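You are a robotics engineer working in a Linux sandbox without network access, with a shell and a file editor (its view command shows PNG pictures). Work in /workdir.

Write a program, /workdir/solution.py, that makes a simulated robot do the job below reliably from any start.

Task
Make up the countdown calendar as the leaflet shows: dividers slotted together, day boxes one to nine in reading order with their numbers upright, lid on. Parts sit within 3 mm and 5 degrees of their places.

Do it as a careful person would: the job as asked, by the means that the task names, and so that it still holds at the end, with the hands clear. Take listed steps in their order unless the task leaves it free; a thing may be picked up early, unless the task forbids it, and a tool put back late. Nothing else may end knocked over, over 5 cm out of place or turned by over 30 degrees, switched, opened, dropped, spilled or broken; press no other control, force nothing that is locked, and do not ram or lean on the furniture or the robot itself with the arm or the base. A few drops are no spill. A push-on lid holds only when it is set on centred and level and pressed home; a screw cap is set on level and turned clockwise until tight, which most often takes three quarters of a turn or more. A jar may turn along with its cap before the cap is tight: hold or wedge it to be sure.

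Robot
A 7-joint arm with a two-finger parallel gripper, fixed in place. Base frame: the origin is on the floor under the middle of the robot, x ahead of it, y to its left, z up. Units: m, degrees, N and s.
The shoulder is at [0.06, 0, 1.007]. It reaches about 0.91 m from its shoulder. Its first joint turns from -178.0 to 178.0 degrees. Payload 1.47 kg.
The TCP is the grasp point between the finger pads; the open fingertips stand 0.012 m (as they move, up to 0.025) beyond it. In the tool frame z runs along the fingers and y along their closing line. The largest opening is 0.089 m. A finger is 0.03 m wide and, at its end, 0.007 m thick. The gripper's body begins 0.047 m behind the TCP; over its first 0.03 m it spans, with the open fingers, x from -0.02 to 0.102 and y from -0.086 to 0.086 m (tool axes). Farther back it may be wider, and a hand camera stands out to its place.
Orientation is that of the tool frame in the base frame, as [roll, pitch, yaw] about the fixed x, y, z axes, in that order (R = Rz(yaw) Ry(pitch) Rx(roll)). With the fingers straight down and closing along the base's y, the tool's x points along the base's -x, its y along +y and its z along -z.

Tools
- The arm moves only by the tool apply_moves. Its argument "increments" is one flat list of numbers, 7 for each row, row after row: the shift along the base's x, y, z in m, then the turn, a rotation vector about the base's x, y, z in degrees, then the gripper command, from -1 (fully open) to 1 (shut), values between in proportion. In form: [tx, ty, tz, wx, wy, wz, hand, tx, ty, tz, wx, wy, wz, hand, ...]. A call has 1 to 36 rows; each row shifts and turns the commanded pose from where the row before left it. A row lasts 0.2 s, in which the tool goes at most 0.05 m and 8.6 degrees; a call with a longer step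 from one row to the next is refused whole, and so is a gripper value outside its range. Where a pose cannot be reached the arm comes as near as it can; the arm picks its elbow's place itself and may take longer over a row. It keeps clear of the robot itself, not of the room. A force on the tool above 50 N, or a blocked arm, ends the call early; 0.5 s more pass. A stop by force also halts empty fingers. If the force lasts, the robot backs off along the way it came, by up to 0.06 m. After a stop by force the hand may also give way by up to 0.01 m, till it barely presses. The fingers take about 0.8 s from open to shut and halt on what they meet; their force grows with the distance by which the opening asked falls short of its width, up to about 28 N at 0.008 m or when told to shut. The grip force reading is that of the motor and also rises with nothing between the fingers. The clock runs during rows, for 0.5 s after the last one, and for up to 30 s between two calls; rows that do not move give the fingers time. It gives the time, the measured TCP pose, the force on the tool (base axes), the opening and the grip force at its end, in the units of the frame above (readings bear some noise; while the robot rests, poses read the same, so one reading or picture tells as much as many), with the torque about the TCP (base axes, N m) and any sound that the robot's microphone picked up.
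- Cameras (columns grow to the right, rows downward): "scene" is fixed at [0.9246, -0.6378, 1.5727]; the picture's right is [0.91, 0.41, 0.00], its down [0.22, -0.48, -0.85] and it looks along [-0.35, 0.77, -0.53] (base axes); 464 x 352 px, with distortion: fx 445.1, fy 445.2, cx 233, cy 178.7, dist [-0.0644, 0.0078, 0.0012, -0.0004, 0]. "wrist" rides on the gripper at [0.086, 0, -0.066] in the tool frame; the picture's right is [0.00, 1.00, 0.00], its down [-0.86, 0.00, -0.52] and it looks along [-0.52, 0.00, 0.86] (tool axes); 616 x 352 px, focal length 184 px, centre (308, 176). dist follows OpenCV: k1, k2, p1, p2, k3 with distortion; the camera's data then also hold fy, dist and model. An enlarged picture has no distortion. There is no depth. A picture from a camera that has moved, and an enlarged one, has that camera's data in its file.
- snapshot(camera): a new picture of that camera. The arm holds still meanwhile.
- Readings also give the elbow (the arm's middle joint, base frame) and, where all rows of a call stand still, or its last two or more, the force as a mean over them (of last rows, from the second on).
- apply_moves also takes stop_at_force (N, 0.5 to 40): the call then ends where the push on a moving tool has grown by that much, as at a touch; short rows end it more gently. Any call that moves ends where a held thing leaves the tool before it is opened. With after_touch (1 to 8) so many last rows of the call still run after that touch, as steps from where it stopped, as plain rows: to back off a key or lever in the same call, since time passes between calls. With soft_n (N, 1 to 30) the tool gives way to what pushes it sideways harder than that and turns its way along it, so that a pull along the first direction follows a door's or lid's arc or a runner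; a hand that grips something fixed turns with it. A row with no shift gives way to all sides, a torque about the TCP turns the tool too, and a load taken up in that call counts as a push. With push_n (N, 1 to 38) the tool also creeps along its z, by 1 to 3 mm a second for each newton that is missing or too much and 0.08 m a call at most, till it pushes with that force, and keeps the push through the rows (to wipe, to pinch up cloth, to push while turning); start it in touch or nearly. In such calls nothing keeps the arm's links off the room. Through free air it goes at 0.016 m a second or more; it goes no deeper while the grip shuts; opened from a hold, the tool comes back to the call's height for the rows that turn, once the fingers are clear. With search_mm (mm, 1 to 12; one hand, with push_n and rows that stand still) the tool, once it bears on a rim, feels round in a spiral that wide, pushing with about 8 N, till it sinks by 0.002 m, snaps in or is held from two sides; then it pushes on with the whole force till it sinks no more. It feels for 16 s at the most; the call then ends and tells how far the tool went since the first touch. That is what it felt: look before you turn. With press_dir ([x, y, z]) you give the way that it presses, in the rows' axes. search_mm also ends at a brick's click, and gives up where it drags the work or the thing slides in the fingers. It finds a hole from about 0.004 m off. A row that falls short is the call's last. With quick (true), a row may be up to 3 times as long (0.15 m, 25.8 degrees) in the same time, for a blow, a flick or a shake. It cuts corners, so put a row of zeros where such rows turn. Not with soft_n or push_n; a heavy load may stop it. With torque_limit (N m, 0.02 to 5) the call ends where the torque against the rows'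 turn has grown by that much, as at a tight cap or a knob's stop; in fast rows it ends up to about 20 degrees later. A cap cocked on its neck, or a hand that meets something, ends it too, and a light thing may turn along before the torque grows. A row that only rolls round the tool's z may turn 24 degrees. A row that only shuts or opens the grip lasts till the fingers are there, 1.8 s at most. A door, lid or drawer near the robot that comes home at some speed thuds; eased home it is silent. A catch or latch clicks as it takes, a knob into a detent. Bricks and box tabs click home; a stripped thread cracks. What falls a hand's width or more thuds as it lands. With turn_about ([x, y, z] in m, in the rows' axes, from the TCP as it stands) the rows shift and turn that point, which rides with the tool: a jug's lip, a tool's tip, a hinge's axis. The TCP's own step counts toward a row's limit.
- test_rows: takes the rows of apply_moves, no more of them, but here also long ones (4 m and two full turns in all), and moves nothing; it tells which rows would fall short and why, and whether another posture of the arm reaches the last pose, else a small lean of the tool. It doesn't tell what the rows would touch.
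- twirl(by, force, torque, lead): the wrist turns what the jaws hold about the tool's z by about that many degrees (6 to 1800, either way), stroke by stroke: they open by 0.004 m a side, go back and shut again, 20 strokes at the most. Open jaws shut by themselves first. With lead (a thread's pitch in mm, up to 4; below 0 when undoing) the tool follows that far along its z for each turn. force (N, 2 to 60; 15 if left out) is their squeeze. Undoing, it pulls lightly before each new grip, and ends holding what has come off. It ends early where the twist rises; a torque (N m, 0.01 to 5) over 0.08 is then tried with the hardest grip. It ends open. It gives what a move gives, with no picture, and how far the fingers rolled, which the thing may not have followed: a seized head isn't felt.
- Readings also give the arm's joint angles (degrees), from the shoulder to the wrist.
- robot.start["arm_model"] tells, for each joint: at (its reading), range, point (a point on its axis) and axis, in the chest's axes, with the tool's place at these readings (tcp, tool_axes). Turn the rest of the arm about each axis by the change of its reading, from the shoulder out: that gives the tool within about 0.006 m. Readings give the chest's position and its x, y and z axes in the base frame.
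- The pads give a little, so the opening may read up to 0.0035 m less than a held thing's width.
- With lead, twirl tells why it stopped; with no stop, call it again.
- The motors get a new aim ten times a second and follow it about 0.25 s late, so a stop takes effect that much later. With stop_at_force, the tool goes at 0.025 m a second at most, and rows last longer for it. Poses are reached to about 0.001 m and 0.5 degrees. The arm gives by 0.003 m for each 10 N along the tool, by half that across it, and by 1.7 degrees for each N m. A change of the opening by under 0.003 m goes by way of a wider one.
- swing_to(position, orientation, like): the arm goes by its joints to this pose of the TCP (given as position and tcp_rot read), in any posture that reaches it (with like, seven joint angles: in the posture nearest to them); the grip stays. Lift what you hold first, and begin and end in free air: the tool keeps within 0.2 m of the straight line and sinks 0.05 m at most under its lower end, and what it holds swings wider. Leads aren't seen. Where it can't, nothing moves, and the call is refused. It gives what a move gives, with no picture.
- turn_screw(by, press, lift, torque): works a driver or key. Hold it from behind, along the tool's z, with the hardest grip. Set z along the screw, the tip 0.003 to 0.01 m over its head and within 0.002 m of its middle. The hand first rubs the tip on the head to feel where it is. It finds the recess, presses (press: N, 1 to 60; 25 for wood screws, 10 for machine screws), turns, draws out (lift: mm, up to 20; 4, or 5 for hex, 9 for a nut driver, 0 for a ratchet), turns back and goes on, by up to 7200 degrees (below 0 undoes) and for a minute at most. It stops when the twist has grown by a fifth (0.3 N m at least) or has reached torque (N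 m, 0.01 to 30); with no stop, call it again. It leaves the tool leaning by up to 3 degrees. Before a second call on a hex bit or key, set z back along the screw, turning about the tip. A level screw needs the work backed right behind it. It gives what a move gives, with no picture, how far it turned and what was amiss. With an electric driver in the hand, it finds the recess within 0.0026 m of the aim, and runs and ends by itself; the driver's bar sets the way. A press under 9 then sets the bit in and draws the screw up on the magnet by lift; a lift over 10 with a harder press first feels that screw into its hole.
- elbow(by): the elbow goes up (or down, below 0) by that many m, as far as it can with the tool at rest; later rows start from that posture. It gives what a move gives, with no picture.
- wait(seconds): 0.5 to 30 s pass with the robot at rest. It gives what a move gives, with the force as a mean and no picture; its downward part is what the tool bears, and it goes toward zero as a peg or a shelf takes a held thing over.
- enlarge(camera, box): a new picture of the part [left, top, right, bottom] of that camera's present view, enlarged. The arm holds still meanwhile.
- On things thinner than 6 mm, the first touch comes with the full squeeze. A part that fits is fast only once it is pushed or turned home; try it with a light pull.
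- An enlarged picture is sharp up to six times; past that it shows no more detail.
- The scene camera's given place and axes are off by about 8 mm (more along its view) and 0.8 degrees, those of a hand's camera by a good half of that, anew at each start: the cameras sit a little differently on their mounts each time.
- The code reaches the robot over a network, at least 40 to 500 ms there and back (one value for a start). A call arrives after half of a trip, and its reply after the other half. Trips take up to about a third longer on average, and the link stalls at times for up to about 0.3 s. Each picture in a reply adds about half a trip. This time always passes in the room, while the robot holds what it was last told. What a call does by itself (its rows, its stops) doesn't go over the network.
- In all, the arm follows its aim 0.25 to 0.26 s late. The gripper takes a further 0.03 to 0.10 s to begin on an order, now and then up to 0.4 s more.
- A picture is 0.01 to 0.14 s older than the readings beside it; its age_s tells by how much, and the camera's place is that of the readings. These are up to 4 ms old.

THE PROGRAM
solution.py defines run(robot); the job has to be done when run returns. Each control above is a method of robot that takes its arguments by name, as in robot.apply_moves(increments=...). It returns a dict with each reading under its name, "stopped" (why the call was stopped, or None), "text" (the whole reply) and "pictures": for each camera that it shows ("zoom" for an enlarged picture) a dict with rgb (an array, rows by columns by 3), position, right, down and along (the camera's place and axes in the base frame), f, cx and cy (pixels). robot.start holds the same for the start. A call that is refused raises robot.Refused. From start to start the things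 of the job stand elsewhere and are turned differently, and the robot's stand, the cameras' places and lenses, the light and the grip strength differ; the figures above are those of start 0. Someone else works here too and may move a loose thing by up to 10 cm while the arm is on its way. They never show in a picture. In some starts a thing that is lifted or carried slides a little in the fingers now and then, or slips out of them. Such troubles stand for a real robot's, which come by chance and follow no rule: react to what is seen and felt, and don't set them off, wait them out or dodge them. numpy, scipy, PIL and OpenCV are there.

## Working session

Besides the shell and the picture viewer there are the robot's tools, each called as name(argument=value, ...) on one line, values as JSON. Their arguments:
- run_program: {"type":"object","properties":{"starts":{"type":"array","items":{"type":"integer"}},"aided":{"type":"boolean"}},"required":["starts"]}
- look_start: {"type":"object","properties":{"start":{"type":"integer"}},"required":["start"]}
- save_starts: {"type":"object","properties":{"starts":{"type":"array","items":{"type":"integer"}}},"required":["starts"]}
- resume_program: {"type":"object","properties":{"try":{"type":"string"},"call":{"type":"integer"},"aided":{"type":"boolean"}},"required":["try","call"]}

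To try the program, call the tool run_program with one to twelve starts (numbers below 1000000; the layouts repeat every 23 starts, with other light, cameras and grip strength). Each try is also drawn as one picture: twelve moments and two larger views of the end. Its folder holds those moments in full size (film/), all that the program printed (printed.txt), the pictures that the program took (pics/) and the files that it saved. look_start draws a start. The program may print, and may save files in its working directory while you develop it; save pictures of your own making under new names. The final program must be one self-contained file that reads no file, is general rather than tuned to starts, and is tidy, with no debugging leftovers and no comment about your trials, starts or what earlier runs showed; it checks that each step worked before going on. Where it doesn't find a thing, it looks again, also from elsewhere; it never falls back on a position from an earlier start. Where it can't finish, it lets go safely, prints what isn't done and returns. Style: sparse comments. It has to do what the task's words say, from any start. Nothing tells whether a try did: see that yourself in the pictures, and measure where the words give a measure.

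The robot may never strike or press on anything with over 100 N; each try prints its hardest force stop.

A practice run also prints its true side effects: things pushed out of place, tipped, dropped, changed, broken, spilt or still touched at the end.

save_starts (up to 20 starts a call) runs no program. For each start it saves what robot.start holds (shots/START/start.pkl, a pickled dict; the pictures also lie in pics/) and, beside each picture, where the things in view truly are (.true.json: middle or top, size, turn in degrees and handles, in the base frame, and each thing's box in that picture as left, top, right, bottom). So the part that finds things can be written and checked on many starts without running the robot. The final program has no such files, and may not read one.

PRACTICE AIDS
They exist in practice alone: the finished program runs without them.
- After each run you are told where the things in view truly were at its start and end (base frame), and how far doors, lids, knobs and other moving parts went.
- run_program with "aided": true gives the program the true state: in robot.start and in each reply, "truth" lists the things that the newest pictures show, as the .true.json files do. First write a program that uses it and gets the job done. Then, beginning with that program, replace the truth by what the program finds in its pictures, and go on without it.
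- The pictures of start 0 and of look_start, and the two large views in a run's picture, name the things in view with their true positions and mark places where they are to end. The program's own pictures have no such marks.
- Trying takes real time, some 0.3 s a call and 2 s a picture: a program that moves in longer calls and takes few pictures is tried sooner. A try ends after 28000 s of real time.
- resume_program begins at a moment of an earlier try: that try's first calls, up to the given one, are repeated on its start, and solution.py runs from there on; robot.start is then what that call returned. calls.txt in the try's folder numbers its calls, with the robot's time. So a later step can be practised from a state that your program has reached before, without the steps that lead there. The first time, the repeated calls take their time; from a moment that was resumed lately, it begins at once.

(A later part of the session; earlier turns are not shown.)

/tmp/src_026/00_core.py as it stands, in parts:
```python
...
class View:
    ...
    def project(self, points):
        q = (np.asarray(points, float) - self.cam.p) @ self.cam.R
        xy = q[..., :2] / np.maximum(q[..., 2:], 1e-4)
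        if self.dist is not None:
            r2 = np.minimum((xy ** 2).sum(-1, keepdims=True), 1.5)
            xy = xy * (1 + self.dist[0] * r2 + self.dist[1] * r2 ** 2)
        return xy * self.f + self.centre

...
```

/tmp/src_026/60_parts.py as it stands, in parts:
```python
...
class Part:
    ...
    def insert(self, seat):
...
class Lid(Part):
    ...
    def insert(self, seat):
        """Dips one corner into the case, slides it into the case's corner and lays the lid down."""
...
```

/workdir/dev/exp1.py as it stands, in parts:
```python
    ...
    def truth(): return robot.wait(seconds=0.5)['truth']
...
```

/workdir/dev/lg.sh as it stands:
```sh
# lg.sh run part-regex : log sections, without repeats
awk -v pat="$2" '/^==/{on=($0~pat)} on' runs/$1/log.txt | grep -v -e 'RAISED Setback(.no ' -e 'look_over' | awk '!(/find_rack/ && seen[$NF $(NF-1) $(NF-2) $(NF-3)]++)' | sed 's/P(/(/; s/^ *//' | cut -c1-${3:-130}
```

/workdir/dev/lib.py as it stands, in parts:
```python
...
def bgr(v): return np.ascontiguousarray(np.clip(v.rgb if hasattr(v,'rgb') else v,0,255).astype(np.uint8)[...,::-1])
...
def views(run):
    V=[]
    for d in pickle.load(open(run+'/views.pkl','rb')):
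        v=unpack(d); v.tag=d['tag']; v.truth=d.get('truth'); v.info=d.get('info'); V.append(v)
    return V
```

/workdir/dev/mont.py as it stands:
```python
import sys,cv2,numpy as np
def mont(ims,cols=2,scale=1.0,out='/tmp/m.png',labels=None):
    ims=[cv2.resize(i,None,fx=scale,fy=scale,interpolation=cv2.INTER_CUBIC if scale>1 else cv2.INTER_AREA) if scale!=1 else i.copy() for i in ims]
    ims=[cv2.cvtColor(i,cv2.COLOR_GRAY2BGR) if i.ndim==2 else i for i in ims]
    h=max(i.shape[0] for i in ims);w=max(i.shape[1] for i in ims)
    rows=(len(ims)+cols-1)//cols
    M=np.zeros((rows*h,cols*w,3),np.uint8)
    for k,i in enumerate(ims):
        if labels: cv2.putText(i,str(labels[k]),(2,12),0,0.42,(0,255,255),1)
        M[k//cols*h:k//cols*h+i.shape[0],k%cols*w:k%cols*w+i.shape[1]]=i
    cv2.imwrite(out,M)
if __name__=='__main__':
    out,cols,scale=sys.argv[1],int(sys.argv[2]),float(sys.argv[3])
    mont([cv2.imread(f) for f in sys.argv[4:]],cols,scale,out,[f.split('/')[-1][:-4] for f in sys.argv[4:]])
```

run_program(starts=[46,47,48,49,50,51,52,53,54,55], aided=true)

```text
start 46: the program ran to its end; ended at 896 s after 555 calls; force stops 0; side effects: none; picture: runs/027_start46/film.png
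truly, at the start (base frame, m): calendar case middle [0.428, 0.456, 0.779], turned -45.0 degrees; divider middle [0.293, 0.626, 0.771], turned -45.0 degrees; divider middle [0.35, 0.682, 0.771], turned -45.0 degrees; divider middle [0.265, 0.598, 0.771], turned -45.0 degrees; divider middle [0.322, 0.654, 0.771], turned -45.0 degrees; day box middle [0.463, 0.156, 0.769], turned 33.0 degrees; day box middle [0.067, 0.663, 0.768], turned 44.0 degrees; day box middle [0.518, 0.561, 0.77], turned 169.0 degrees; day box middle [0.149, 0.586, 0.77], turned 54.0 degrees; day box middle [0.587, 0.12, 0.77], turned 59.0 degrees; day box middle [0.35, 0.267, 0.769], turned -87.0 degrees; day box middle [0.158, 0.687, 0.77], turned 135.0 degrees; day box middle [0.581, 0.428, 0.77], turned 120.0 degrees; day box middle [0.233, 0.763, 0.77], turned 132.0 degrees; calendar lid middle [0.742, 0.294, 0.76], turned 80.0 degrees; project board middle [0.414, 0.442, 0.744], turned -45.0 degrees
truly, at the end (base frame, m): calendar case middle [0.428, 0.457, 0.779], turned -45.0 degrees; divider middle [0.446, 0.474, 0.773], turned -45.0 degrees; divider middle [0.411, 0.439, 0.773], turned -45.0 degrees; divider middle [0.41, 0.474, 0.773], turned -135.0 degrees; divider middle [0.446, 0.439, 0.773], turned -135.0 degrees; day box middle [0.429, 0.526, 0.778], turned -45.0 degrees; day box middle [0.463, 0.492, 0.778], turned -45.0 degrees; day box middle [0.498, 0.456, 0.778], turned -45.0 degrees; day box middle [0.393, 0.492, 0.778], turned -45.0 degrees; day box middle [0.428, 0.456, 0.778], turned -45.0 degrees; day box middle [0.464, 0.421, 0.778], turned -45.0 degrees; day box middle [0.359, 0.456, 0.778], turned -45.0 degrees; day box middle [0.393, 0.421, 0.778], turned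 -45.0 degrees; day box middle [0.429, 0.387, 0.778], turned -45.0 degrees; calendar lid middle [0.429, 0.457, 0.816], turned 135.0 degrees; project board middle [0.414, 0.442, 0.744], turned -45.0 degrees
The calendar is made up.

start 47: the program ran to its end; ended at 977 s after 626 calls; force stops 0; side effects: none; picture: runs/027_start47/film.png
truly, at the start (base frame, m): calendar case middle [0.392, 0.491, 0.779], turned -45.0 degrees; divider middle [0.258, 0.661, 0.771], turned -45.0 degrees; divider middle [0.315, 0.718, 0.771], turned -45.0 degrees; divider middle [0.23, 0.633, 0.771], turned -45.0 degrees; divider middle [0.286, 0.689, 0.771], turned -45.0 degrees; day box middle [0.508, 0.146, 0.77], turned -52.0 degrees; day box middle [0.026, 0.708, 0.767], turned 151.0 degrees; day box middle [0.597, 0.119, 0.767], turned 146.0 degrees; day box middle [0.16, 0.454, 0.769], turned 0.0 degrees; day box middle [0.679, 0.209, 0.768], turned -115.0 degrees; day box middle [0.291, 0.396, 0.77], turned -4.0 degrees; day box middle [0.088, 0.569, 0.77], turned 30.0 degrees; day box middle [0.372, 0.284, 0.77], turned -130.0 degrees; day box middle [0.204, 0.792, 0.77], turned 177.0 degrees; calendar lid middle [0.632, 0.365, 0.76], turned -46.0 degrees; project board middle [0.378, 0.477, 0.744], turned -45.0 degrees
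truly, at the end (base frame, m): calendar case middle [0.394, 0.493, 0.779], turned -45.0 degrees; divider middle [0.412, 0.511, 0.773], turned -45.0 degrees; divider middle [0.377, 0.475, 0.773], turned -45.0 degrees; divider middle [0.376, 0.511, 0.773], turned -135.0 degrees; divider middle [0.412, 0.475, 0.773], turned -135.0 degrees; day box middle [0.394, 0.564, 0.778], turned -45.0 degrees; day box middle [0.429, 0.529, 0.778], turned -45.0 degrees; day box middle [0.465, 0.492, 0.778], turned -45.0 degrees; day box middle [0.358, 0.528, 0.778], turned -44.0 degrees; day box middle [0.395, 0.492, 0.778], turned -45.0 degrees; day box middle [0.429, 0.456, 0.778], turned -45.0 degrees; day box middle [0.324, 0.494, 0.778], turned -45.0 degrees; day box middle [0.358, 0.458, 0.778], turned -45.0 degrees; day box middle [0.393, 0.422, 0.778], turned -44.0 degrees; calendar lid middle [0.395, 0.493, 0.816], turned 45.0 degrees; project board middle [0.378, 0.477, 0.744], turned -45.0 degrees
the day box 9 has to be grasped anew
The calendar is made up.

start 48: the program ran to its end; ended at 999 s after 597 calls; force stops 0; side effects: none; picture: runs/027_start48/film.png
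truly, at the start (base frame, m): calendar case middle [0.392, 0.421, 0.779], turned -45.0 degrees; divider middle [0.258, 0.59, 0.771], turned -45.0 degrees; divider middle [0.315, 0.647, 0.771], turned -45.0 degrees; divider middle [0.23, 0.562, 0.771], turned -45.0 degrees; divider middle [0.286, 0.619, 0.771], turned -45.0 degrees; day box middle [0.409, 0.185, 0.77], turned -164.0 degrees; day box middle [0.226, 0.346, 0.77], turned 51.0 degrees; day box middle [0.523, 0.338, 0.77], turned -5.0 degrees; day box middle [0.246, 0.444, 0.77], turned -48.0 degrees; day box middle [0.575, 0.429, 0.77], turned 174.0 degrees; day box middle [0.469, 0.518, 0.77], turned 37.0 degrees; day box middle [0.119, 0.529, 0.77], turned 161.0 degrees; day box middle [0.474, 0.067, 0.768], turned -60.0 degrees; day box middle [0.307, 0.755, 0.762], turned 47.0 degrees; calendar lid middle [0.659, 0.256, 0.76], turned 0.0 degrees
truly, at the end (base frame, m): calendar case middle [0.395, 0.422, 0.779], turned -45.0 degrees; divider middle [0.412, 0.44, 0.773], turned -45.0 degrees; divider middle [0.376, 0.405, 0.773], turned -45.0 degrees; divider middle [0.377, 0.44, 0.773], turned -135.0 degrees; divider middle [0.412, 0.405, 0.773], turned -135.0 degrees; day box middle [0.394, 0.494, 0.778], turned -45.0 degrees; day box middle [0.43, 0.458, 0.778], turned -45.0 degrees; day box middle [0.466, 0.422, 0.778], turned -45.0 degrees; day box middle [0.358, 0.457, 0.778], turned -45.0 degrees; day box middle [0.393, 0.422, 0.778], turned -45.0 degrees; day box middle [0.431, 0.387, 0.778], turned -45.0 degrees; day box middle [0.325, 0.423, 0.778], turned -45.0 degrees; day box middle [0.359, 0.386, 0.778], turned -45.0 degrees; day box middle [0.394, 0.352, 0.778], turned -45.0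 degrees; calendar lid middle [0.395, 0.422, 0.816], turned 45.0 degrees; project board middle [0.378, 0.407, 0.744], turned -45.0 degrees
The calendar is made up.

start 49: the program ran to its end; ended at 1033 s after 566 calls; force stops 0; side effects: none; picture: runs/027_start49/film.png
truly, at the start (base frame, m): calendar case middle [0.286, 0.456, 0.779], turned -45.0 degrees; divider middle [0.152, 0.626, 0.771], turned -45.0 degrees; divider middle [0.209, 0.682, 0.771], turned -45.0 degrees; divider middle [0.124, 0.598, 0.771], turned -45.0 degrees; divider middle [0.18, 0.654, 0.771], turned -45.0 degrees; day box middle [0.185, 0.323, 0.77], turned -161.0 degrees; day box middle [0.142, 0.788, 0.77], turned 105.0 degrees; day box middle [0.54, 0.389, 0.77], turned 160.0 degrees; day box middle [0.054, 0.526, 0.77], turned 82.0 degrees; day box middle [0.307, 0.256, 0.77], turned 148.0 degrees; day box middle [0.446, 0.293, 0.77], turned -129.0 degrees; day box middle [-0.049, 0.606, 0.77], turned 168.0 degrees; day box middle [0.378, 0.581, 0.768], turned 101.0 degrees; day box middle [0.007, 0.771, 0.767], turned -85.0 degrees; calendar lid middle [0.505, 0.117, 0.76], turned 6.0 degrees; project board middle [0.272, 0.442, 0.744], turned -45.0 degrees
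truly, at the end (base frame, m): calendar case middle [0.287, 0.457, 0.779], turned -45.0 degrees; divider middle [0.305, 0.474, 0.773], turned -45.0 degrees; divider middle [0.27, 0.439, 0.773], turned -45.0 degrees; divider middle [0.27, 0.474, 0.773], turned -135.0 degrees; divider middle [0.305, 0.439, 0.773], turned -135.0 degrees; day box middle [0.287, 0.527, 0.778], turned -45.0 degrees; day box middle [0.323, 0.492, 0.778], turned -45.0 degrees; day box middle [0.357, 0.457, 0.778], turned -45.0 degrees; day box middle [0.252, 0.492, 0.778], turned -45.0 degrees; day box middle [0.288, 0.457, 0.778], turned -45.0 degrees; day box middle [0.323, 0.421, 0.778], turned -45.0 degrees; day box middle [0.217, 0.457, 0.778], turned -45.0 degrees; day box middle [0.252, 0.421, 0.778], turned -45.0 degrees; day box middle [0.287, 0.386, 0.778], turned -45.0 degrees; calendar lid middle [0.288, 0.457, 0.816], turned 45.0 degrees; project board middle [0.272, 0.442, 0.744], turned -45.0 degrees
The calendar is made up.

start 50: the program ran to its end; ended at 1167 s after 690 calls; force stops 0; side effects: none; picture: runs/027_start50/film.png
truly, at the start (base frame, m): calendar case middle [0.525, 0.07, 0.779], turned -90.0 degrees; divider middle [0.55, 0.285, 0.771], turned -90.0 degrees; divider middle [0.63, 0.285, 0.771], turned -90.0 degrees; divider middle [0.51, 0.285, 0.771], turned -90.0 degrees; divider middle [0.59, 0.285, 0.771], turned -90.0 degrees; day box middle [0.332, -0.241, 0.768], turned 52.0 degrees; day box middle [0.339, 0.439, 0.77], turned -37.0 degrees; day box middle [0.679, -0.002, 0.768], turned -159.0 degrees; day box middle [0.387, -0.099, 0.77], turned 65.0 degrees; day box middle [0.328, 0.038, 0.768], turned 14.0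 degrees; day box middle [0.648, -0.127, 0.77], turned 70.0 degrees; day box middle [0.372, 0.279, 0.77], turned -12.0 degrees; day box middle [0.426, -0.274, 0.77], turned -8.0 degrees; day box middle [0.449, 0.445, 0.77], turned 91.0 degrees; calendar lid middle [0.568, -0.271, 0.76], turned -26.0 degrees; project board middle [0.505, 0.07, 0.744], turned -90.0 degrees
truly, at the end (base frame, m): calendar case middle [0.527, 0.069, 0.779], turned -90.0 degrees; divider middle [0.552, 0.069, 0.773], turned -90.0 degrees; divider middle [0.502, 0.069, 0.773], turned -90.0 degrees; divider middle [0.527, 0.094, 0.773], turned 0.0 degrees; divider middle [0.527, 0.044, 0.773], turned -180.0 degrees; day box middle [0.577, 0.119, 0.778], turned -90.0 degrees; day box middle [0.577, 0.069, 0.778], turned -90.0 degrees; day box middle [0.577, 0.019, 0.778], turned -90.0 degrees; day box middle [0.526, 0.12, 0.778], turned -90.0 degrees; day box middle [0.527, 0.07, 0.778], turned -90.0 degrees; day box middle [0.528, 0.02, 0.778], turned -90.0 degrees; day box middle [0.476, 0.119, 0.778], turned -90.0 degrees; day box middle [0.476, 0.069, 0.778], turned -90.0 degrees; day box middle [0.476, 0.02, 0.778], turned -89.0 degrees; calendar lid middle [0.528, 0.068, 0.816], turned 90.0 degrees; project board middle [0.505, 0.07, 0.744], turned -90.0 degrees
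the grey divider slipped out of the fingers
the grey divider has to be grasped anew
the grey divider has to be grasped anew
The calendar is made up.

start 51: the program ran to its end; ended at 886 s after 553 calls; force stops 0; side effects: none; picture: runs/027_start51/film.png
truly, at the start (base frame, m): calendar case middle [0.463, 0.279, 0.779], turned -45.0 degrees; divider middle [0.329, 0.449, 0.771], turned -45.0 degrees; divider middle [0.385, 0.506, 0.771], turned -45.0 degrees; divider middle [0.301, 0.421, 0.771], turned -45.0 degrees; divider middle [0.357, 0.477, 0.771], turned -45.0 degrees; day box middle [0.542, -0.011, 0.77], turned -28.0 degrees; day box middle [0.423, 0.641, 0.762], turned 46.0 degrees; day box middle [0.613, 0.23, 0.77], turned 21.0 degrees; day box middle [0.086, 0.464, 0.769], turned -18.0 degrees; day box middle [0.626, -0.086, 0.77], turned -14.0 degrees; day box middle [0.489, 0.097, 0.77], turned 160.0 degrees; day box middle [0.33, 0.213, 0.77], turned -67.0 degrees; day box middle [0.376, 0.133, 0.77], turned -121.0 degrees; day box middle [0.204, 0.335, 0.77], turned 70.0 degrees; calendar lid middle [0.742, 0.139, 0.76], turned 34.0 degrees; card stand middle [0.343, 0.463, 0.758], turned -45.0 degrees
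truly, at the end (base frame, m): calendar case middle [0.464, 0.28, 0.779], turned -45.0 degrees; divider middle [0.482, 0.297, 0.773], turned 135.0 degrees; divider middle [0.447, 0.262, 0.773], turned 135.0 degrees; divider middle [0.447, 0.297, 0.773], turned -135.0 degrees; divider middle [0.482, 0.262, 0.773], turned -135.0 degrees; day box middle [0.464, 0.35, 0.778], turned -42.0 degrees; day box middle [0.5, 0.316, 0.778], turned -45.0 degrees; day box middle [0.535, 0.279, 0.778], turned -45.0 degrees; day box middle [0.428, 0.315, 0.778], turned -45.0 degrees; day box middle [0.465, 0.28, 0.778], turned -46.0 degrees; day box middle [0.499, 0.244, 0.778], turned -45.0 degrees; day box middle [0.394, 0.281, 0.778], turned -45.0 degrees; day box middle [0.428, 0.244, 0.778], turned -45.0 degrees; day box middle [0.465, 0.209, 0.778], turned -45.0 degrees; calendar lid middle [0.465, 0.279, 0.816], turned 45.0 degrees; project board middle [0.449, 0.265, 0.744], turned -45.0 degrees
The calendar is made up.

start 52: the program ran to its end; ended at 3104 s after 1493 calls; force stops 0; side effects: none; picture: runs/027_start52/film.png
truly, at the start (base frame, m): calendar case middle [0.354, 0.295, 0.779], turned -44.0 degrees; divider middle [0.258, 0.59, 0.771], turned -45.0 degrees; divider middle [0.315, 0.647, 0.771], turned -45.0 degrees; divider middle [0.23, 0.562, 0.771], turned -45.0 degrees; divider middle [0.286, 0.619, 0.771], turned -45.0 degrees; day box middle [0.232, 0.368, 0.77], turned -157.0 degrees; day box middle [0.007, 0.534, 0.768], turned 126.0 degrees; day box middle [0.624, 0.334, 0.77], turned -69.0 degrees; day box middle [0.171, 0.419, 0.77], turned 37.0 degrees; day box middle [0.569, 0.093, 0.77], turned -149.0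 degrees; day box middle [0.512, 0.521, 0.768], turned 88.0 degrees; day box middle [0.101, 0.559, 0.77], turned -48.0 degrees; day box middle [0.521, 0.36, 0.77], turned -166.0 degrees; day box middle [0.141, 0.699, 0.77], turned 126.0 degrees; calendar lid middle [0.706, 0.185, 0.76], turned 1.0 degrees; project board middle [0.378, 0.407, 0.744], turned -45.0 degrees
truly, at the end (base frame, m): calendar case middle [0.354, 0.295, 0.779], turned -44.0 degrees; divider middle [0.372, 0.313, 0.773], turned 136.0 degrees; divider middle [0.337, 0.277, 0.773], turned 136.0 degrees; divider middle [0.336, 0.312, 0.773], turned -134.0 degrees; divider middle [0.373, 0.278, 0.773], turned -134.0 degrees; day box middle [0.353, 0.366, 0.778], turned -44.0 degrees; day box middle [0.007, 0.534, 0.768], turned 126.0 degrees; day box middle [0.425, 0.297, 0.778], turned -44.0 degrees; day box middle [0.318, 0.33, 0.778], turned -44.0 degrees; day box middle [0.355, 0.295, 0.778], turned -44.0 degrees; day box middle [0.391, 0.26, 0.778], turned -44.0 degrees; day box middle [0.284, 0.296, 0.778], turned -44.0 degrees; day box middle [0.319, 0.259, 0.778], turned -44.0 degrees; day box middle [0.357, 0.224, 0.778], turned -44.0 degrees; calendar lid middle [0.706, 0.185, 0.76], turned 1.0 degrees; card stand middle [0.271, 0.604, 0.758], turned -44.0 degrees
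day box 2 was not found
day box 2 was not found
day box 2 was not found
day box 2 was not found
day box 2 was not found
day box 2 was not found
day box 2 was not found
day box 2 was not found
day box 2 was not found
day box 2 was not found
day box 2 was not found
day box 2 was not found
day box 2 was not found
day box 2 was not found
day box 2 was not found
day box 2 was not found
Not done: day box 2, lid.

start 53: the program ran to its end; ended at 865 s after 555 calls; force stops 0; side effects: none; picture: runs/027_start53/film.png
truly, at the start (base frame, m): calendar case middle [0.397, 0.415, 0.779], turned -46.0 degrees; divider middle [0.267, 0.588, 0.771], turned -46.0 degrees; divider middle [0.325, 0.643, 0.771], turned -46.0 degrees; divider middle [0.238, 0.561, 0.771], turned -46.0 degrees; divider middle [0.296, 0.616, 0.771], turned -46.0 degrees; day box middle [0.413, 0.159, 0.77], turned -40.0 degrees; day box middle [0.223, 0.439, 0.77], turned 75.0 degrees; day box middle [0.476, 0.292, 0.77], turned 170.0 degrees; day box middle [0.488, 0.505, 0.77], turned 76.0 degrees; day box middle [0.496, 0.082, 0.77], turned 67.0 degrees; day box middle [0.566, 0.452, 0.769], turned 176.0 degrees; day box middle [0.366, 0.248, 0.77], turned 176.0 degrees; day box middle [0.241, 0.34, 0.77], turned -110.0 degrees; day box middle [0.036, 0.583, 0.77], turned -164.0 degrees; calendar lid middle [0.642, 0.205, 0.76], turned 19.0 degrees; project board middle [0.383, 0.401, 0.744], turned -46.0 degrees
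truly, at the end (base frame, m): calendar case middle [0.398, 0.416, 0.779], turned -46.0 degrees; divider middle [0.417, 0.433, 0.773], turned -46.0 degrees; divider middle [0.381, 0.399, 0.773], turned -46.0 degrees; divider middle [0.381, 0.434, 0.773], turned -136.0 degrees; divider middle [0.416, 0.398, 0.773], turned -136.0 degrees; day box middle [0.4, 0.486, 0.778], turned -47.0 degrees; day box middle [0.435, 0.451, 0.778], turned -47.0 degrees; day box middle [0.469, 0.414, 0.778], turned -46.0 degrees; day box middle [0.363, 0.453, 0.778], turned -46.0 degrees; day box middle [0.399, 0.416, 0.778], turned -47.0 degrees; day box middle [0.434, 0.38, 0.778], turned -47.0 degrees; day box middle [0.328, 0.418, 0.778], turned -47.0 degrees; day box middle [0.362, 0.382, 0.778], turned -46.0 degrees; day box middle [0.397, 0.345, 0.778], turned -46.0 degrees; calendar lid middle [0.399, 0.416, 0.816], turned 44.0 degrees; project board middle [0.383, 0.401, 0.744], turned -46.0 degrees
The calendar is made up.

start 54: the program ran to its end; ended at 1117 s after 666 calls; force stops 0; side effects: none; picture: runs/027_start54/film.png
truly, at the start (base frame, m): calendar case middle [0.286, 0.456, 0.779], turned -45.0 degrees; divider middle [0.152, 0.626, 0.771], turned -45.0 degrees; divider middle [0.209, 0.682, 0.771], turned -45.0 degrees; divider middle [0.124, 0.598, 0.771], turned -45.0 degrees; divider middle [0.18, 0.654, 0.771], turned -45.0 degrees; day box middle [0.421, 0.337, 0.77], turned 62.0 degrees; day box middle [0.018, 0.68, 0.77], turned -63.0 degrees; day box middle [0.349, 0.609, 0.768], turned -178.0 degrees; day box middle [0.305, 0.281, 0.77], turned -84.0 degrees; day box middle [0.484, 0.113, 0.77], turned -173.0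 degrees; day box middle [0.473, 0.238, 0.77], turned -141.0 degrees; day box middle [0.04, 0.472, 0.77], turned -16.0 degrees; day box middle [0.383, 0.218, 0.77], turned 25.0 degrees; day box middle [0.083, 0.774, 0.77], turned -6.0 degrees; calendar lid middle [0.586, 0.305, 0.76], turned 129.0 degrees; project board middle [0.272, 0.442, 0.744], turned -45.0 degrees
truly, at the end (base frame, m): calendar case middle [0.287, 0.457, 0.779], turned -45.0 degrees; divider middle [0.305, 0.474, 0.773], turned -45.0 degrees; divider middle [0.27, 0.44, 0.773], turned -45.0 degrees; divider middle [0.27, 0.475, 0.773], turned -135.0 degrees; divider middle [0.305, 0.44, 0.773], turned -135.0 degrees; day box middle [0.288, 0.527, 0.778], turned -45.0 degrees; day box middle [0.323, 0.491, 0.778], turned -45.0 degrees; day box middle [0.358, 0.457, 0.778], turned -46.0 degrees; day box middle [0.252, 0.492, 0.778], turned -45.0 degrees; day box middle [0.288, 0.458, 0.778], turned -46.0 degrees; day box middle [0.323, 0.42, 0.778], turned -45.0 degrees; day box middle [0.218, 0.458, 0.778], turned -45.0 degrees; day box middle [0.254, 0.422, 0.778], turned -45.0 degrees; day box middle [0.288, 0.387, 0.778], turned -45.0 degrees; calendar lid middle [0.289, 0.457, 0.816], turned -135.0 degrees; project board middle [0.272, 0.442, 0.744], turned -45.0 degrees
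the day box 9 has to be grasped anew
The calendar is made up.

start 55: the program ran to its end; ended at 989 s after 605 calls; force stops 0; side effects: none; picture: runs/027_start55/film.png
truly, at the start (base frame, m): calendar case middle [0.397, 0.355, 0.779], turned -45.0 degrees; divider middle [0.263, 0.525, 0.771], turned -45.0 degrees; divider middle [0.32, 0.582, 0.771], turned -45.0 degrees; divider middle [0.235, 0.497, 0.771], turned -45.0 degrees; divider middle [0.292, 0.554, 0.771], turned -45.0 degrees; day box middle [0.314, 0.254, 0.77], turned -102.0 degrees; day box middle [0.138, 0.449, 0.77], turned -75.0 degrees; day box middle [0.609, 0.329, 0.77], turned -177.0 degrees; day box middle [0.215, 0.665, 0.77], turned -133.0 degrees; day box middle [0.548, -0.035, 0.77], turned -10.0 degrees; day box middle [0.356, 0.129, 0.769], turned -151.0 degrees; day box middle [0.163, 0.612, 0.77], turned 148.0 degrees; day box middle [0.589, 0.039, 0.77], turned -61.0 degrees; day box middle [0.026, 0.569, 0.767], turned -92.0 degrees; calendar lid middle [0.729, 0.205, 0.76], turned 57.0 degrees; card stand middle [0.278, 0.54, 0.758], turned -45.0 degrees
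truly, at the end (base frame, m): calendar case middle [0.399, 0.357, 0.779], turned -45.0 degrees; divider middle [0.417, 0.375, 0.773], turned -45.0 degrees; divider middle [0.382, 0.339, 0.773], turned -45.0 degrees; divider middle [0.382, 0.374, 0.773], turned -135.0 degrees; divider middle [0.417, 0.339, 0.773], turned -135.0 degrees; day box middle [0.401, 0.428, 0.778], turned -45.0 degrees; day box middle [0.435, 0.393, 0.778], turned -45.0 degrees; day box middle [0.47, 0.357, 0.778], turned -45.0 degrees; day box middle [0.365, 0.391, 0.778], turned -45.0 degrees; day box middle [0.401, 0.358, 0.778], turned -45.0 degrees; day box middle [0.436, 0.321, 0.778], turned -45.0 degrees; day box middle [0.33, 0.356, 0.778], turned -45.0 degrees; day box middle [0.365, 0.322, 0.778], turned -45.0 degrees; day box middle [0.398, 0.287, 0.778], turned -45.0 degrees; calendar lid middle [0.4, 0.357, 0.816], turned 135.0 degrees; project board middle [0.383, 0.341, 0.744], turned -45.0 degrees
The calendar is made up.
```

```bash
cd /workdir && head -12 runs/027_start52/log.txt | cut -c1-220; sh dev/lg.sh 027_start52 'box 2' 150 | head -30; cat dev/v.py; cat dev/lib.py
```

```text
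  look_over V2
 calibrate P(354.5 294.9 809.5 y-44.1 t0.0) mount [84.4 1.7 -65.3] white [116.0 -219.5] board P(378.2 407.4 747.5 y-46.0 t0.0) cpu24
  label 0.898
 find_label P(354.5 294.9 809.5 y-44.1 t0.0)
== brown divider call 20 view 10 t 53.7
   find_rack True gbgb
  locate P(258.2 590.0 787.5 y-45.0 t0.0) ERR [0.2 -0.0 -0.5] yaw 0.0 tilt 0.0/0 sup 0.85 V10
  choose_grasp 0 P(0.0 0.0 5.5 y0.0 t0.0) 2
  confirm P(257.9 590.3 787.5 y-45.0 t0.0) ERR [-0.1 0.3 -0.5] yaw 0.0 tilt 0.0/0 sup 0.90 0.92 V11
 pick P(0.3 0.0 6.0 y0.0 t0.0) open 2.1
  lower bears: part P(-0.1 25.5 -20.3 y180.0 t0.1) F [-0.9 -0.8 2.7]
 thread in off seat P(0.1 -0.5 -0.3 y-0.0 t0.1)
== day box 2 call 216 view 27 t 378
locate RAISED Setback('day box 2 was not found')
locate RAISED Setback('day box 2 was not found')
locate RAISED Setback('day box 2 was not found')
locate RAISED Setback('day box 2 was not found')
locate RAISED Setback('day box 2 was not found')
locate RAISED Setback('day box 2 was not found')
locate RAISED Setback('day box 2 was not found')
locate RAISED Setback('day box 2 was not found')
XX FAILED day box 2
== day box 2 call 975 view 310 t 1.93e+03
locate RAISED Setback('day box 2 was not found')
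locate RAISED Setback('day box 2 was not found')
locate RAISED Setback('day box 2 was not found')
locate RAISED Setback('day box 2 was not found')
!! short 1267 pick/locate (686.8 265.3 862.6 y110.5 t0.4) P(692.5 256.2 868.7 y110.6 t0.0) (17.4 49.9 9.5 61 -7.3 69.7 95.7)
unwind UNWOUND (14.8 -14.8 6.6 126 1.7 69.3 90.1)
locate RAISED Setback('day box 2 was not found')
locate RAISED Setback('day box 2 was not found')
locate RAISED Setback('day box 2 was not found')
locate RAISED Setback('day box 2 was not found')
XX FAILED day box 2
END calls 1493 views 558 cpu 1.03e+03
import sys; sys.path.insert(0,'/workdir/dev')
from lib import *
ims=[];lab=[]
for a in sys.argv[2:]:
    r,ks=a.split(':'); V=views('/workdir/runs/'+r.replace('_','_start'))
    for k in ks.split(','): ims.append(bgr(V[int(k)])); lab.append(r+' V'+k)
mont(ims,3,float(sys.argv[1]),labels=lab)
import glob,pickle,sys,json,os
sys.path.insert(0,'/workdir/dev')
from mont import mont
for _f in sorted(glob.glob('/workdir/src/*.py')): exec(compile(open(_f).read(),_f,'exec'))
np.set_printoptions(precision=2,suppress=True,linewidth=200)
def unpack(d,mount=None):
    if 'png' in d: d['rgb']=cv2.imdecode(d['png'],1)
    v=View(d)
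    if d.get('tool') is not None:
        v.tool=Pose(*d['tool']); v.opening=d['opening']
        if mount is not None: v.cam=v.tool@mount
        elif 'cam' in d: v.cam=Pose(*d['cam'])
    return v
def bgr(v): return np.ascontiguousarray(np.clip(v.rgb if hasattr(v,'rgb') else v,0,255).astype(np.uint8)[...,::-1])
def draw(im,uv,col=(0,0,255),s=1):
    for p in np.reshape(uv,(-1,2)):
        if np.all(np.abs(p)<5000): cv2.circle(im,(int(round((p[0]+.5)*s-.5)),int(round((p[1]+.5)*s-.5))),0 if s==1 else 1,col,-1)
    return im
def dataset(run):
    D=pickle.load(open(run+'/data.pkl','rb'));c=pickle.load(open(run+'/cal.pkl','rb'))
    M=Pose(*c['M']);V=[]
    for d in D['views']:
        v=unpack(d,M);v.tag=d['tag'];v.at=d.get('at');v.truth=d.get('truth');V.append(v)
    return V,D['truth'],Pose(*c['C']),c['white'],Pose(*c['board'])
def views(run):
    V=[]
    for d in pickle.load(open(run+'/views.pkl','rb')):
        v=unpack(d); v.tag=d['tag']; v.truth=d.get('truth'); v.info=d.get('info'); V.append(v)
    return V
```

```bash
cd /workdir && python dev/stats.py '027_*' 'box' | grep -v 'day box 2 was not' | cut -c1-170; python dev/stats.py '027_*' 'divider' | cut -c1-170; python dev/stats.py '027_*' 'lid' | cut -c1-170
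```

```text
start46 day box 1 SLIDE in_hand change [-0.5 -0.1 2.3] [-0.4 2.3 -4.3] ERR [-0.3 0.3 -0.7] yaw -0.4 tilt 2.1/0 sup 0.71 0.86 V25
start47 day box 6 locate P(291.2 395.7 779.6 y-3.3 t3.3) ERR [-0.1 -0.8 -0.1] yaw 0.7 tilt 3.3/0 sup 0.52 V47
start48 day box 6 locate P(469.0 517.8 777.1 y36.8 t4.7) ERR [0.3 -1.0 -2.7] yaw -0.2 tilt 4.7/0 sup 0.75 V51
start48 day box 8 seated True ERR [-0.0 1.9 -0.7] yaw -0.1 tilt 0.0/0 sup 0.88 V65
start48 day box 9 locate P(307.7 753.3 769.2 y46.9 t0.3) ERR [0.7 -1.7 -2.6] yaw -0.1 tilt 0.3/0 sup 0.77 V66
start51 day box 1 seated True ERR [-1.0 -0.1 -0.4] yaw -3.0 tilt 0.0/0 sup 0.87 V26
start52 day box 2 !! short 1267 pick/locate P(686.8 265.3 862.6 y110.5 t0.4) P(692.5 256.2 868.7 y110.6 t0.0) (17.4 49.9 9.5 61 -7.3 69.7 
start53 day box 2 locate P(222.9 438.9 781.7 y75.6 t2.8) ERR [-0.4 -0.5 1.9] yaw 0.6 tilt 2.8/0 sup 0.74 V27
start53 day box 3 locate P(475.0 291.8 777.4 y170.5 t1.2) ERR [-1.2 -0.1 -2.4] yaw 0.5 tilt 1.2/0 sup 0.47 V32
start53 day box 4 locate P(488.4 504.5 778.9 y75.9 t3.6) ERR [0.9 -0.9 -0.9] yaw -0.1 tilt 3.6/0 sup 0.75 V37
start54 day box 1 SLIDE in_hand change [-0.9 -0.1 -0.4] [-0.0 7.8 0.2] ERR [-0.4 0.3 0.2] yaw 0.4 tilt 7.7/9 sup 0.83 0.80 V27
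start54 day box 3 SLIDE in_hand change [-0.9 -0.2 3.9] [0.4 1.0 4.8] ERR [-0.7 -0.5 -0.6] yaw -0.0 tilt 1.0/0 sup 0.68 0.81 V37
start55 day box 1 seated True ERR [-2.1 -0.8 -0.5] yaw 1.0 tilt 0.0/0 sup 0.78 V26
inserts 0 caught 0
locate 85 mean [ 0.   -0.04 -0.11  0.15  0.42] sd [0.41 0.41 0.76 0.45 0.48]
confirm 91 mean [ 0.01 -0.02  0.17  0.13  0.28] sd [0.35 0.36 0.47 0.46 0.33]
in_hand 90 mean [-0.01 -0.01 -0.41  0.03  0.39] sd [0.4  0.36 0.47 0.32 0.68]
seated 86 mean [-0.13 -0.14 -0.1   0.03  0.  ] sd [0.77 0.7  0.27 0.33 0.  ]
start46 n divider seated True ERR [1.4 -0.5 -67.1] yaw 0.1 tilt 0.0/0 sup 0.85 V12
start46 n divider seated True ERR [-35.0 -37.0 -0.3] yaw 0.1 tilt 0.0/0 sup 0.90 V15
start46 y divider seated True ERR [-35.1 -0.8 -0.2] yaw -89.8 tilt 0.0/0 sup 0.89 V18
start46 y divider seated True ERR [35.3 0.0 -0.2] yaw -89.8 tilt 0.0/0 sup 0.86 V21
start47 n divider seated True ERR [0.2 -0.8 -67.6] yaw 0.1 tilt 0.0/0 sup 0.92 V12
start47 n divider seated True ERR [-36.3 -34.0 0.0] yaw 0.1 tilt 0.0/0 sup 0.98 V15
start47 y divider seated True ERR [-0.1 35.4 -0.2] yaw -89.9 tilt 0.0/0 sup 0.92 V18
start47 y divider seated True ERR [-0.6 -35.1 -0.2] yaw -89.9 tilt 0.0/0 sup 0.95 V21
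start48 n divider seated True ERR [0.3 -0.8 -64.3] yaw 0.0 tilt 0.0/0 sup 0.91 V12
start48 n divider seated True ERR [-34.5 -36.0 -0.5] yaw 0.1 tilt 0.0/0 sup 0.91 V15
start48 y divider seated True ERR [0.4 34.2 -0.6] yaw -90.0 tilt 0.0/0 sup 0.90 V18
start48 y divider seated True ERR [35.0 -0.2 -0.5] yaw -89.9 tilt 0.0/0 sup 0.92 V21
start49 n divider seated True ERR [0.1 -0.5 -65.2] yaw 0.1 tilt 0.0/0 sup 0.88 V12
start49 n divider seated True ERR [-35.3 -35.6 -0.3] yaw 0.0 tilt 0.0/0 sup 0.88 V15
start49 y divider seated True ERR [-35.4 -0.5 -0.3] yaw -90.0 tilt 0.0/0 sup 0.89 V18
start49 y divider seated True ERR [34.9 0.4 -0.3] yaw -89.9 tilt 0.0/0 sup 0.88 V21
start50 n divider seated True ERR [-1.1 -1.0 -67.5] yaw 0.1 tilt 0.0/0 sup 0.91 V12
start50 n divider seated True ERR [-50.1 -0.1 -0.4] yaw 0.1 tilt 0.0/0 sup 0.88 V15
start50 y divider !! 123 stopped in row 9: the held thing left the tool; the commanded pose is now the measured one open 0.0001
start50 y divider sight RAISED Setback('the grey divider slipped out of the fingers')
start50 y divider locate P(549.2 242.8 767.4 y-112.5 t88.4) ERR [0.7 0.1 -0.1] yaw -7.5 tilt 88.4/88 sup 0.89 V24 cpu15
start50 y divider confirm P(549.2 242.8 767.4 y-112.5 t88.4) ERR [0.7 0.1 -0.1] yaw -7.5 tilt 88.4/88 sup 0.48 0.89 V24
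start50 y divider locate P(507.2 146.4 832.7 y6.7 t90.0) ERR [0.2 0.5 -0.3] yaw -83.3 tilt 90.0/90 sup 0.86 V28
start50 y divider confirm P(507.2 146.4 832.7 y6.7 t90.0) ERR [0.2 0.5 -0.3] yaw -83.3 tilt 90.0/90 sup 0.91 0.86 V28
start50 y divider seated True ERR [24.9 25.2 -0.5] yaw -89.9 tilt 0.0/0 sup 0.89 V33
start50 y divider seated True ERR [24.9 -24.4 -0.4] yaw -89.9 tilt 0.0/0 sup 0.88 V36
start51 n divider seated True ERR [-0.4 1.1 -66.5] yaw 0.0 tilt 0.0/0 sup 0.91 V12
start51 n divider seated True ERR [-35.6 -36.3 -0.4] yaw 0.0 tilt 0.0/0 sup 0.89 V15
start51 y divider seated True ERR [0.3 34.5 -0.4] yaw 89.9 tilt 0.0/0 sup 0.88 V18
start51 y divider seated True ERR [-0.3 -35.6 -0.2] yaw 90.0 tilt 0.0/0 sup 0.88 V21
start52 n divider seated True ERR [-1.0 1.7 -66.4] yaw -0.1 tilt 0.0/0 sup 0.82 V12
start52 n divider seated True ERR [-34.9 -36.3 -0.4] yaw -0.0 tilt 0.0/0 sup 0.89 V15
start52 y divider seated True ERR [-0.7 35.7 -0.5] yaw 89.9 tilt 0.0/0 sup 0.94 V18
start52 y divider seated True ERR [0.3 -35.2 -0.5] yaw 90.0 tilt 0.0/0 sup 0.93 V21
start53 n divider seated True ERR [-1.1 0.7 -66.0] yaw -0.3 tilt 0.0/0 sup 0.86 V12
start53 n divider seated True ERR [-36.3 -34.9 -0.3] yaw -0.3 tilt 0.0/0 sup 0.86 V15
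start53 y divider seated True ERR [-35.1 0.6 -0.0] yaw 89.8 tilt 0.0/0 sup 0.80 V18
start53 y divider seated True ERR [-0.3 -34.6 -0.3] yaw 89.8 tilt 0.0/0 sup 0.84 V21
start54 n divider seated True ERR [1.1 0.6 -63.9] yaw 0.1 tilt 0.0/0 sup 0.92 V12
start54 n divider seated True ERR [-34.3 -35.8 0.1] yaw -0.0 tilt 0.0/0 sup 0.94 V15
start54 y divider seated True ERR [-34.2 -0.1 -0.1] yaw -90.0 tilt 0.0/0 sup 0.96 V18
start54 y divider locate P(178.2 653.2 788.0 y-45.0 t0.0) ERR [-1.8 -0.8 -0.0] yaw -0.0 tilt 0.0/0 sup 0.96 V19
start54 y divider seated True ERR [0.1 -35.4 0.2] yaw -90.0 tilt 0.0/0 sup 0.92 V21
start55 n divider seated True ERR [-1.1 -1.1 -67.5] yaw -0.1 tilt 0.0/0 sup 0.92 V12
start55 n divider seated True ERR [-35.9 -35.4 -0.3] yaw -0.1 tilt 0.0/0 sup 0.94 V15
start55 y divider seated True ERR [-35.2 0.3 -0.3] yaw 89.9 tilt 0.0/0 sup 0.90 V18
start55 y divider seated True ERR [35.0 -0.3 -0.6] yaw 90.0 tilt 0.0/0 sup 0.91 V21
inserts 0 caught 0
locate 40 mean [-0.1   0.08 -0.37 -0.01  0.01] sd [0.47 0.47 0.17 0.24 0.05]
confirm 41 mean [-0.03 -0.   -0.36  0.04  0.01] sd [0.39 0.28 0.18 0.23 0.05]
start46 lid seated True ERR [2.5 -0.3 -56.7] yaw 0.1 tilt 0.0/0 sup 0.76 V72
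start47 lid seated True ERR [-0.6 0.8 -54.6] yaw 0.2 tilt 0.0/0 sup 0.78 V77
start48 lid seated True ERR [1.9 -0.8 -59.0] yaw -0.0 tilt 0.0/0 sup 0.91 V76
start49 lid locate P(506.0 115.9 750.6 y6.1 t0.0) ERR [1.0 -1.1 0.1] yaw 0.1 tilt 0.0/4 sup 0.64 V70 cpu11
start49 lid confirm P(505.8 116.0 750.0 y5.6 t0.0) ERR [0.8 -1.0 -0.5] yaw -0.4 tilt 0.0/4 sup 0.89 0.61 V71
start49 lid CAUGHT off seat P(-3.7 2.8 5.6 y-0.1 t2.8)
start49 lid seated True ERR [0.4 -1.9 -56.7] yaw 0.1 tilt 0.0/1 sup 0.80 V73
start50 lid seated True ERR [0.9 -0.9 -55.9] yaw 0.2 tilt 0.0/0 sup 0.79 V91
start51 lid seated True ERR [2.0 1.0 -53.8] yaw -0.0 tilt 0.0/0 sup 0.92 V72
start53 lid seated True ERR [0.0 0.4 -54.6] yaw -0.3 tilt 0.0/0 sup 0.71 V72
start54 lid seated True ERR [-2.5 -0.0 -53.3] yaw -0.1 tilt 0.0/0 sup 0.78 V79
start55 lid seated True ERR [-0.4 -1.5 -57.0] yaw -0.0 tilt 0.0/0 sup 0.90 V76
inserts 10 caught 1
locate 8 mean [-0.02 -0.19  0.18  0.2   0.  ] sd [0.25 0.36 0.18 0.25 0.  ]
confirm 8 mean [ 0.   -0.16  0.09  0.19  0.  ] sd [0.29 0.34 0.89 0.24 0.  ]
```

```bash
cd /workdir && cat > /tmp/a.py <<'E'
import sys; sys.path.insert(0,'/workdir/dev')
from lib import *
V=views('/workdir/runs/027_start52')
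for i in range(27,50):
    v=V[i]; print(i,v.tag,v.cam.p,v.f[0])
ims=[bgr(V[i]) for i in (0,1,2,27,28,29,30,31,32)]
for im,i in zip(ims,(0,1,2,27,28,29,30,31,32)):
    uv=V[i].project([[.007,.534,.778]]); cv2.circle(im,tuple(int(x) for x in uv[0]),25,(0,0,255),1)
mont(ims,3,0.8,labels=[str(i) for i in (0,1,2,27,28,29,30,31,32)])
E
python /tmp/a.py
```

```text
27 pick/locate [0.48 0.67 0.95] 439.0
28 pick/locate [0.58 0.64 1.05] 639.9
29 pick/locate [0.54 0.68 1.06] 625.8
30 pick/locate [0.4  0.72 0.99] 580.9
31 pick/locate [0.67 0.25 0.95] 351.8
32 pick/locate [0.61 0.17 0.93] 455.8
33 pick/locate [0.72 0.17 0.93] 431.5
34 pick/locate [0.72 0.28 0.93] 431.5
35 pick/locate/look_over [0.62 0.25 1.1 ] 183.9
36 pick/locate/look_over [0.42 0.45 1.1 ] 183.9
37 pick/locate/look_over [0.23 0.65 1.1 ] 183.9
38 pick/locate [0.68 0.2  0.95] 352.9
39 pick/locate [0.61 0.17 0.93] 449.5
40 pick/locate [0.71 0.17 0.94] 431.5
41 pick/locate [0.72 0.27 0.94] 437.3
42 pick/locate [0.47 0.66 0.94] 412.3
43 pick/locate [0.58 0.64 1.05] 634.6
44 pick/locate [0.54 0.68 1.06] 628.4
45 pick/locate [0.39 0.72 0.99] 586.9
46 pick/locate [-0.14  0.64  0.94] 349.9
47 pick/locate [-0.11  0.64  0.99] 470.0
48 pick/locate [-0.2   0.59  1.01] 512.5
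49 pick/locate [-0.2   0.54  0.99] 472.5
```

View /tmp/m.png

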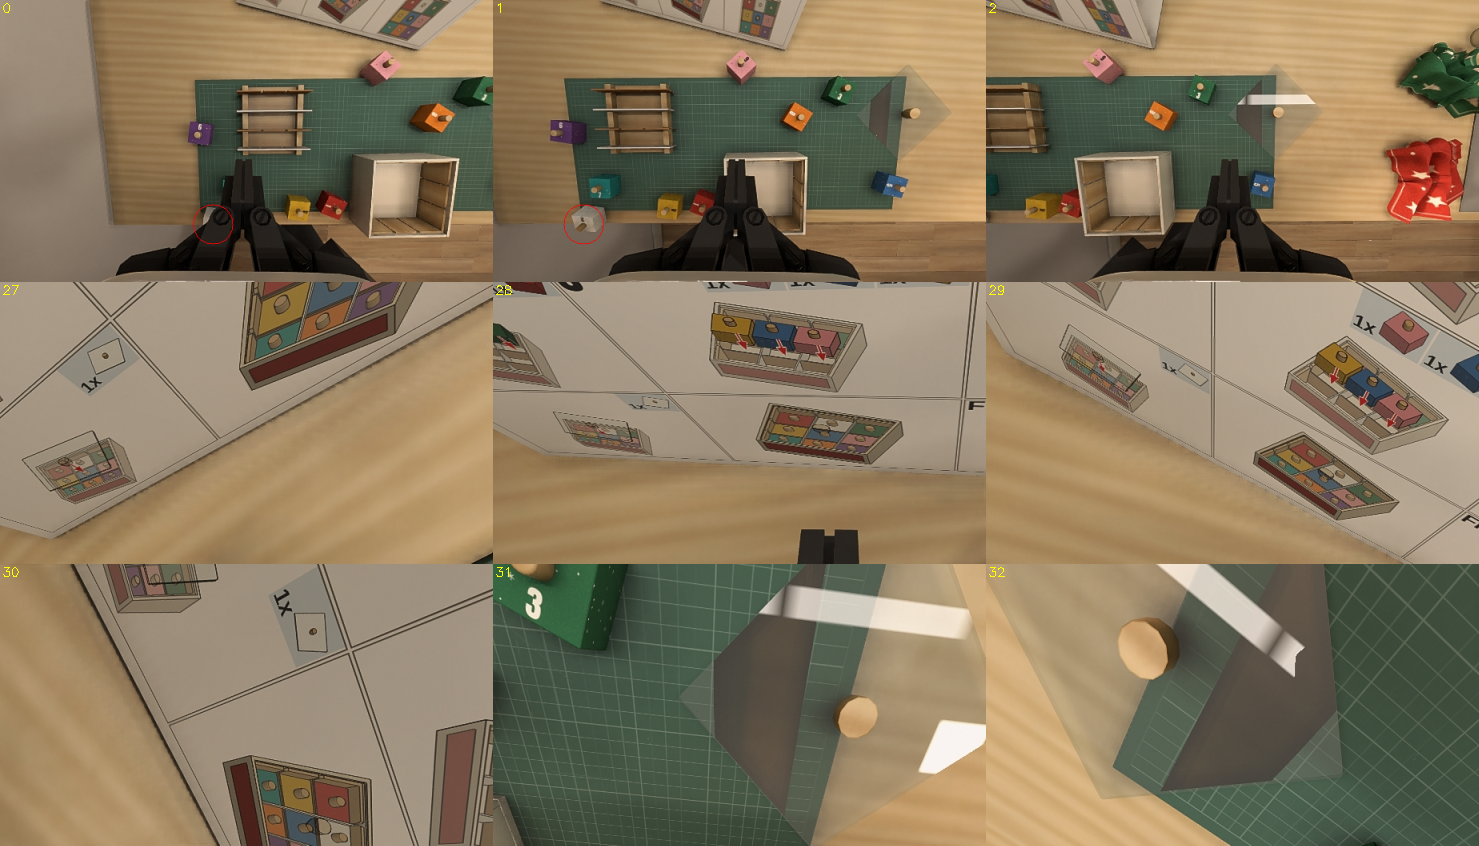

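```bash
cd /workdir && ls runs/*/views.pkl | sed 's/runs.//; s/.views.pkl//' | tr '\n' ' '; ls dev; du -sh runs; df -h /workdir | tail -1
```

```text
013_start17 014_start17 015_start0 015_start1 015_start11 015_start12 015_start16 015_start17 015_start18 015_start19 015_start21 015_start22 015_start5 015_start8 019_start10 019_start11 019_start12 019_start13 019_start18 019_start27 019_start5 019_start8 021_start11 021_start14 021_start20 021_start27 021_start3 021_start7 022_start11 022_start14 022_start20 022_start27 022_start3 022_start7 023_start1 023_start16 023_start2 023_start4 023_start6 023_start9 024_start0 024_start10 024_start12 024_start13 024_start15 024_start17 024_start19 024_start21 024_start5 024_start8 025_start10 025_start12 025_start5 027_start46 027_start47 027_start48 027_start49 027_start50 027_start51 027_start52 027_start53 027_start54 027_start55 ba.py
build.sh
calib2.pkl
cards.py
collect1.py
collect2.py
ed.py
exp1.py
fine.py
geo.py
harness.py
lg.sh
lib.py
mont.py
stats.py
t_box.py
t_case.py
t_lean.py
t_lid.py
t_loose.py
t_plan.py
t_rack.py
t_rack2.py
t_slides.py
t_tumble.py
v.py
x_card.py
x_drop.py
x_rel.py
x_tumble.py
3.4G	runs
/dev/vda        252G  4.9G   77G   6% /
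```

```bash
cd /workdir && cat > /tmp/a.py <<'E'
import sys; sys.path.insert(0,'/workdir/dev')
from lib import *
V=views('/workdir/runs/027_start52')
print(V[1].truth[:8]); print(V[1].info, V[12].info)
E
python /tmp/a.py | cut -c1-2500; ls runs/027_start52; cat dev/t_plan.py | head -30
```

```text
[{'name': 'calendar case', 'centre': [0.354, 0.295, 0.779], 'size': [0.166, 0.166, 0.062], 'yaw': -44.0, 'tilt': 0, 'foot_top_z': [0.748, 0.81]}, {'name': 'divider', 'centre': [0.258, 0.59, 0.771], 'size': [0.154, 0.002, 0.034], 'yaw': -45.0, 'tilt': 0, 'foot_top_z': [0.754, 0.788]}, {'name': 'divider', 'centre': [0.315, 0.647, 0.771], 'size': [0.154, 0.002, 0.034], 'yaw': -45.0, 'tilt': 0, 'foot_top_z': [0.754, 0.788]}, {'name': 'divider', 'centre': [0.23, 0.562, 0.771], 'size': [0.154, 0.002, 0.034], 'yaw': -45.0, 'tilt': 0, 'foot_top_z': [0.754, 0.788]}, {'name': 'divider', 'centre': [0.286, 0.619, 0.771], 'size': [0.154, 0.002, 0.034], 'yaw': -45.0, 'tilt': 0, 'foot_top_z': [0.754, 0.788]}, {'name': 'day box', 'centre': [0.232, 0.368, 0.77], 'size': [0.046, 0.046, 0.045], 'yaw': -157.0, 'tilt': 0, 'foot_top_z': [0.748, 0.793]}, {'name': 'day box', 'centre': [0.007, 0.534, 0.768], 'size': [0.046, 0.046, 0.045], 'yaw': 126.0, 'tilt': 14, 'foot_top_z': [0.74, 0.796]}, {'name': 'day box', 'centre': [0.624, 0.334, 0.77], 'size': [0.046, 0.046, 0.045], 'yaw': -69.0, 'tilt': 0, 'foot_top_z': [0.748, 0.793]}]
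{'call': 4, 'part': None, 'white': None, 'case': None, 'board': (array([0.38, 0.4 , 0.75]), array([[ 0.69,  0.72,  0.  ],
       [-0.72,  0.69,  0.  ],
       [ 0.  ,  0.  ,  1.  ]])), 'held': None} {'call': 38, 'part': 'brown divider', 'white': array([ 0.12, -0.22], dtype=float32), 'case': (array([0.35, 0.29, 0.81]), array([[ 0.72,  0.7 ,  0.  ],
       [-0.7 ,  0.72,  0.  ],
       [ 0.  ,  0.  ,  1.  ]])), 'board': (array([0.38, 0.41, 0.75]), array([[ 0.69,  0.72,  0.  ],
       [-0.72,  0.69,  0.  ],
       [ 0.  ,  0.  ,  1.  ]])), 'held': (array([ 0.  , -0.  ,  0.01]), array([[-1., -0., -0.],
       [-0.,  1., -0.],
       [ 0., -0., -1.]]))}
calls.txt
film
film.png
log.txt
pics
printed.txt
solution.py
views.pkl
from lib import *
import time
class R: pass
for s in map(int,sys.argv[1:]):
    r=R(); r.start=pickle.load(open(f'/workdir/shots/{s}/start.pkl','rb'))
    d=json.load(open(f'/workdir/shots/{s}/pics/000_scene.true.json')); T=[v for v in d.values() if isinstance(v,list) and v and isinstance(v[0],dict) and 'centre' in v[0]][0]
    j=Job(r); j.white=np.zeros(2); j.find_board(); j.board.p[2]=0.748
    c=[t for t in T if t['name']=='calendar case'][0]; j.case=Pose([*c['centre'][:2],0.81],rz(c['yaw']))
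    out=[];t0=time.time()
    def test(part,pose):
        try: g=j.choose_grasp(part,pose)
        except Setback: return 'X'
        lean=np.degrees(np.arccos(-g.R[2,2]))
        return '%d%s'%(round(lean),'' if j.seat_for(part,g.inv()) is not None else '!')
    D=sorted([t for t in T if t['name']=='divider'],key=lambda t:j.board.inv()(t['centre'])[1])
    parts=[Divider(j,k,sd) for k in('brown','grey') for sd in(1,-1)]
    for p,k in zip(parts,(1,3,0,2)):
        if len(D)==4: out.append(test(p,Pose([*D[k]['centre'][:2],0.788],rz(D[k]['yaw']))))
        j.blocks+=p.blocks
    out.append('|')
    B=[t for t in T if t['name']=='day box']
    res=[[] for _ in B]
    for n in (1,3,5,7,9):
        p=DayBox(j,n)
        for k,t in enumerate(B): res[k].append(test(p,Pose([*t['centre'][:2],t['centre'][2]+.0098],rz(t['yaw']))))
        j.blocks+=p.blocks
    out+=[x[0] if len(set(x))==1 else '/'.join(x) for x in res]
    L=[t for t in T if t['name']=='calendar lid']
    out+=['|']+[test(Lid(j),Pose([*t['centre'][:2],0.753],rz(t['yaw']))) for t in L]
    print(s,'case r=%.2f yaw%d'%(np.hypot(j.case.p[0]-.06,j.case.p[1]),wrap(j.case.yaw-j.board.yaw)),' '.join(out),'%.0fs'%(time.time()-t0),flush=True)
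```

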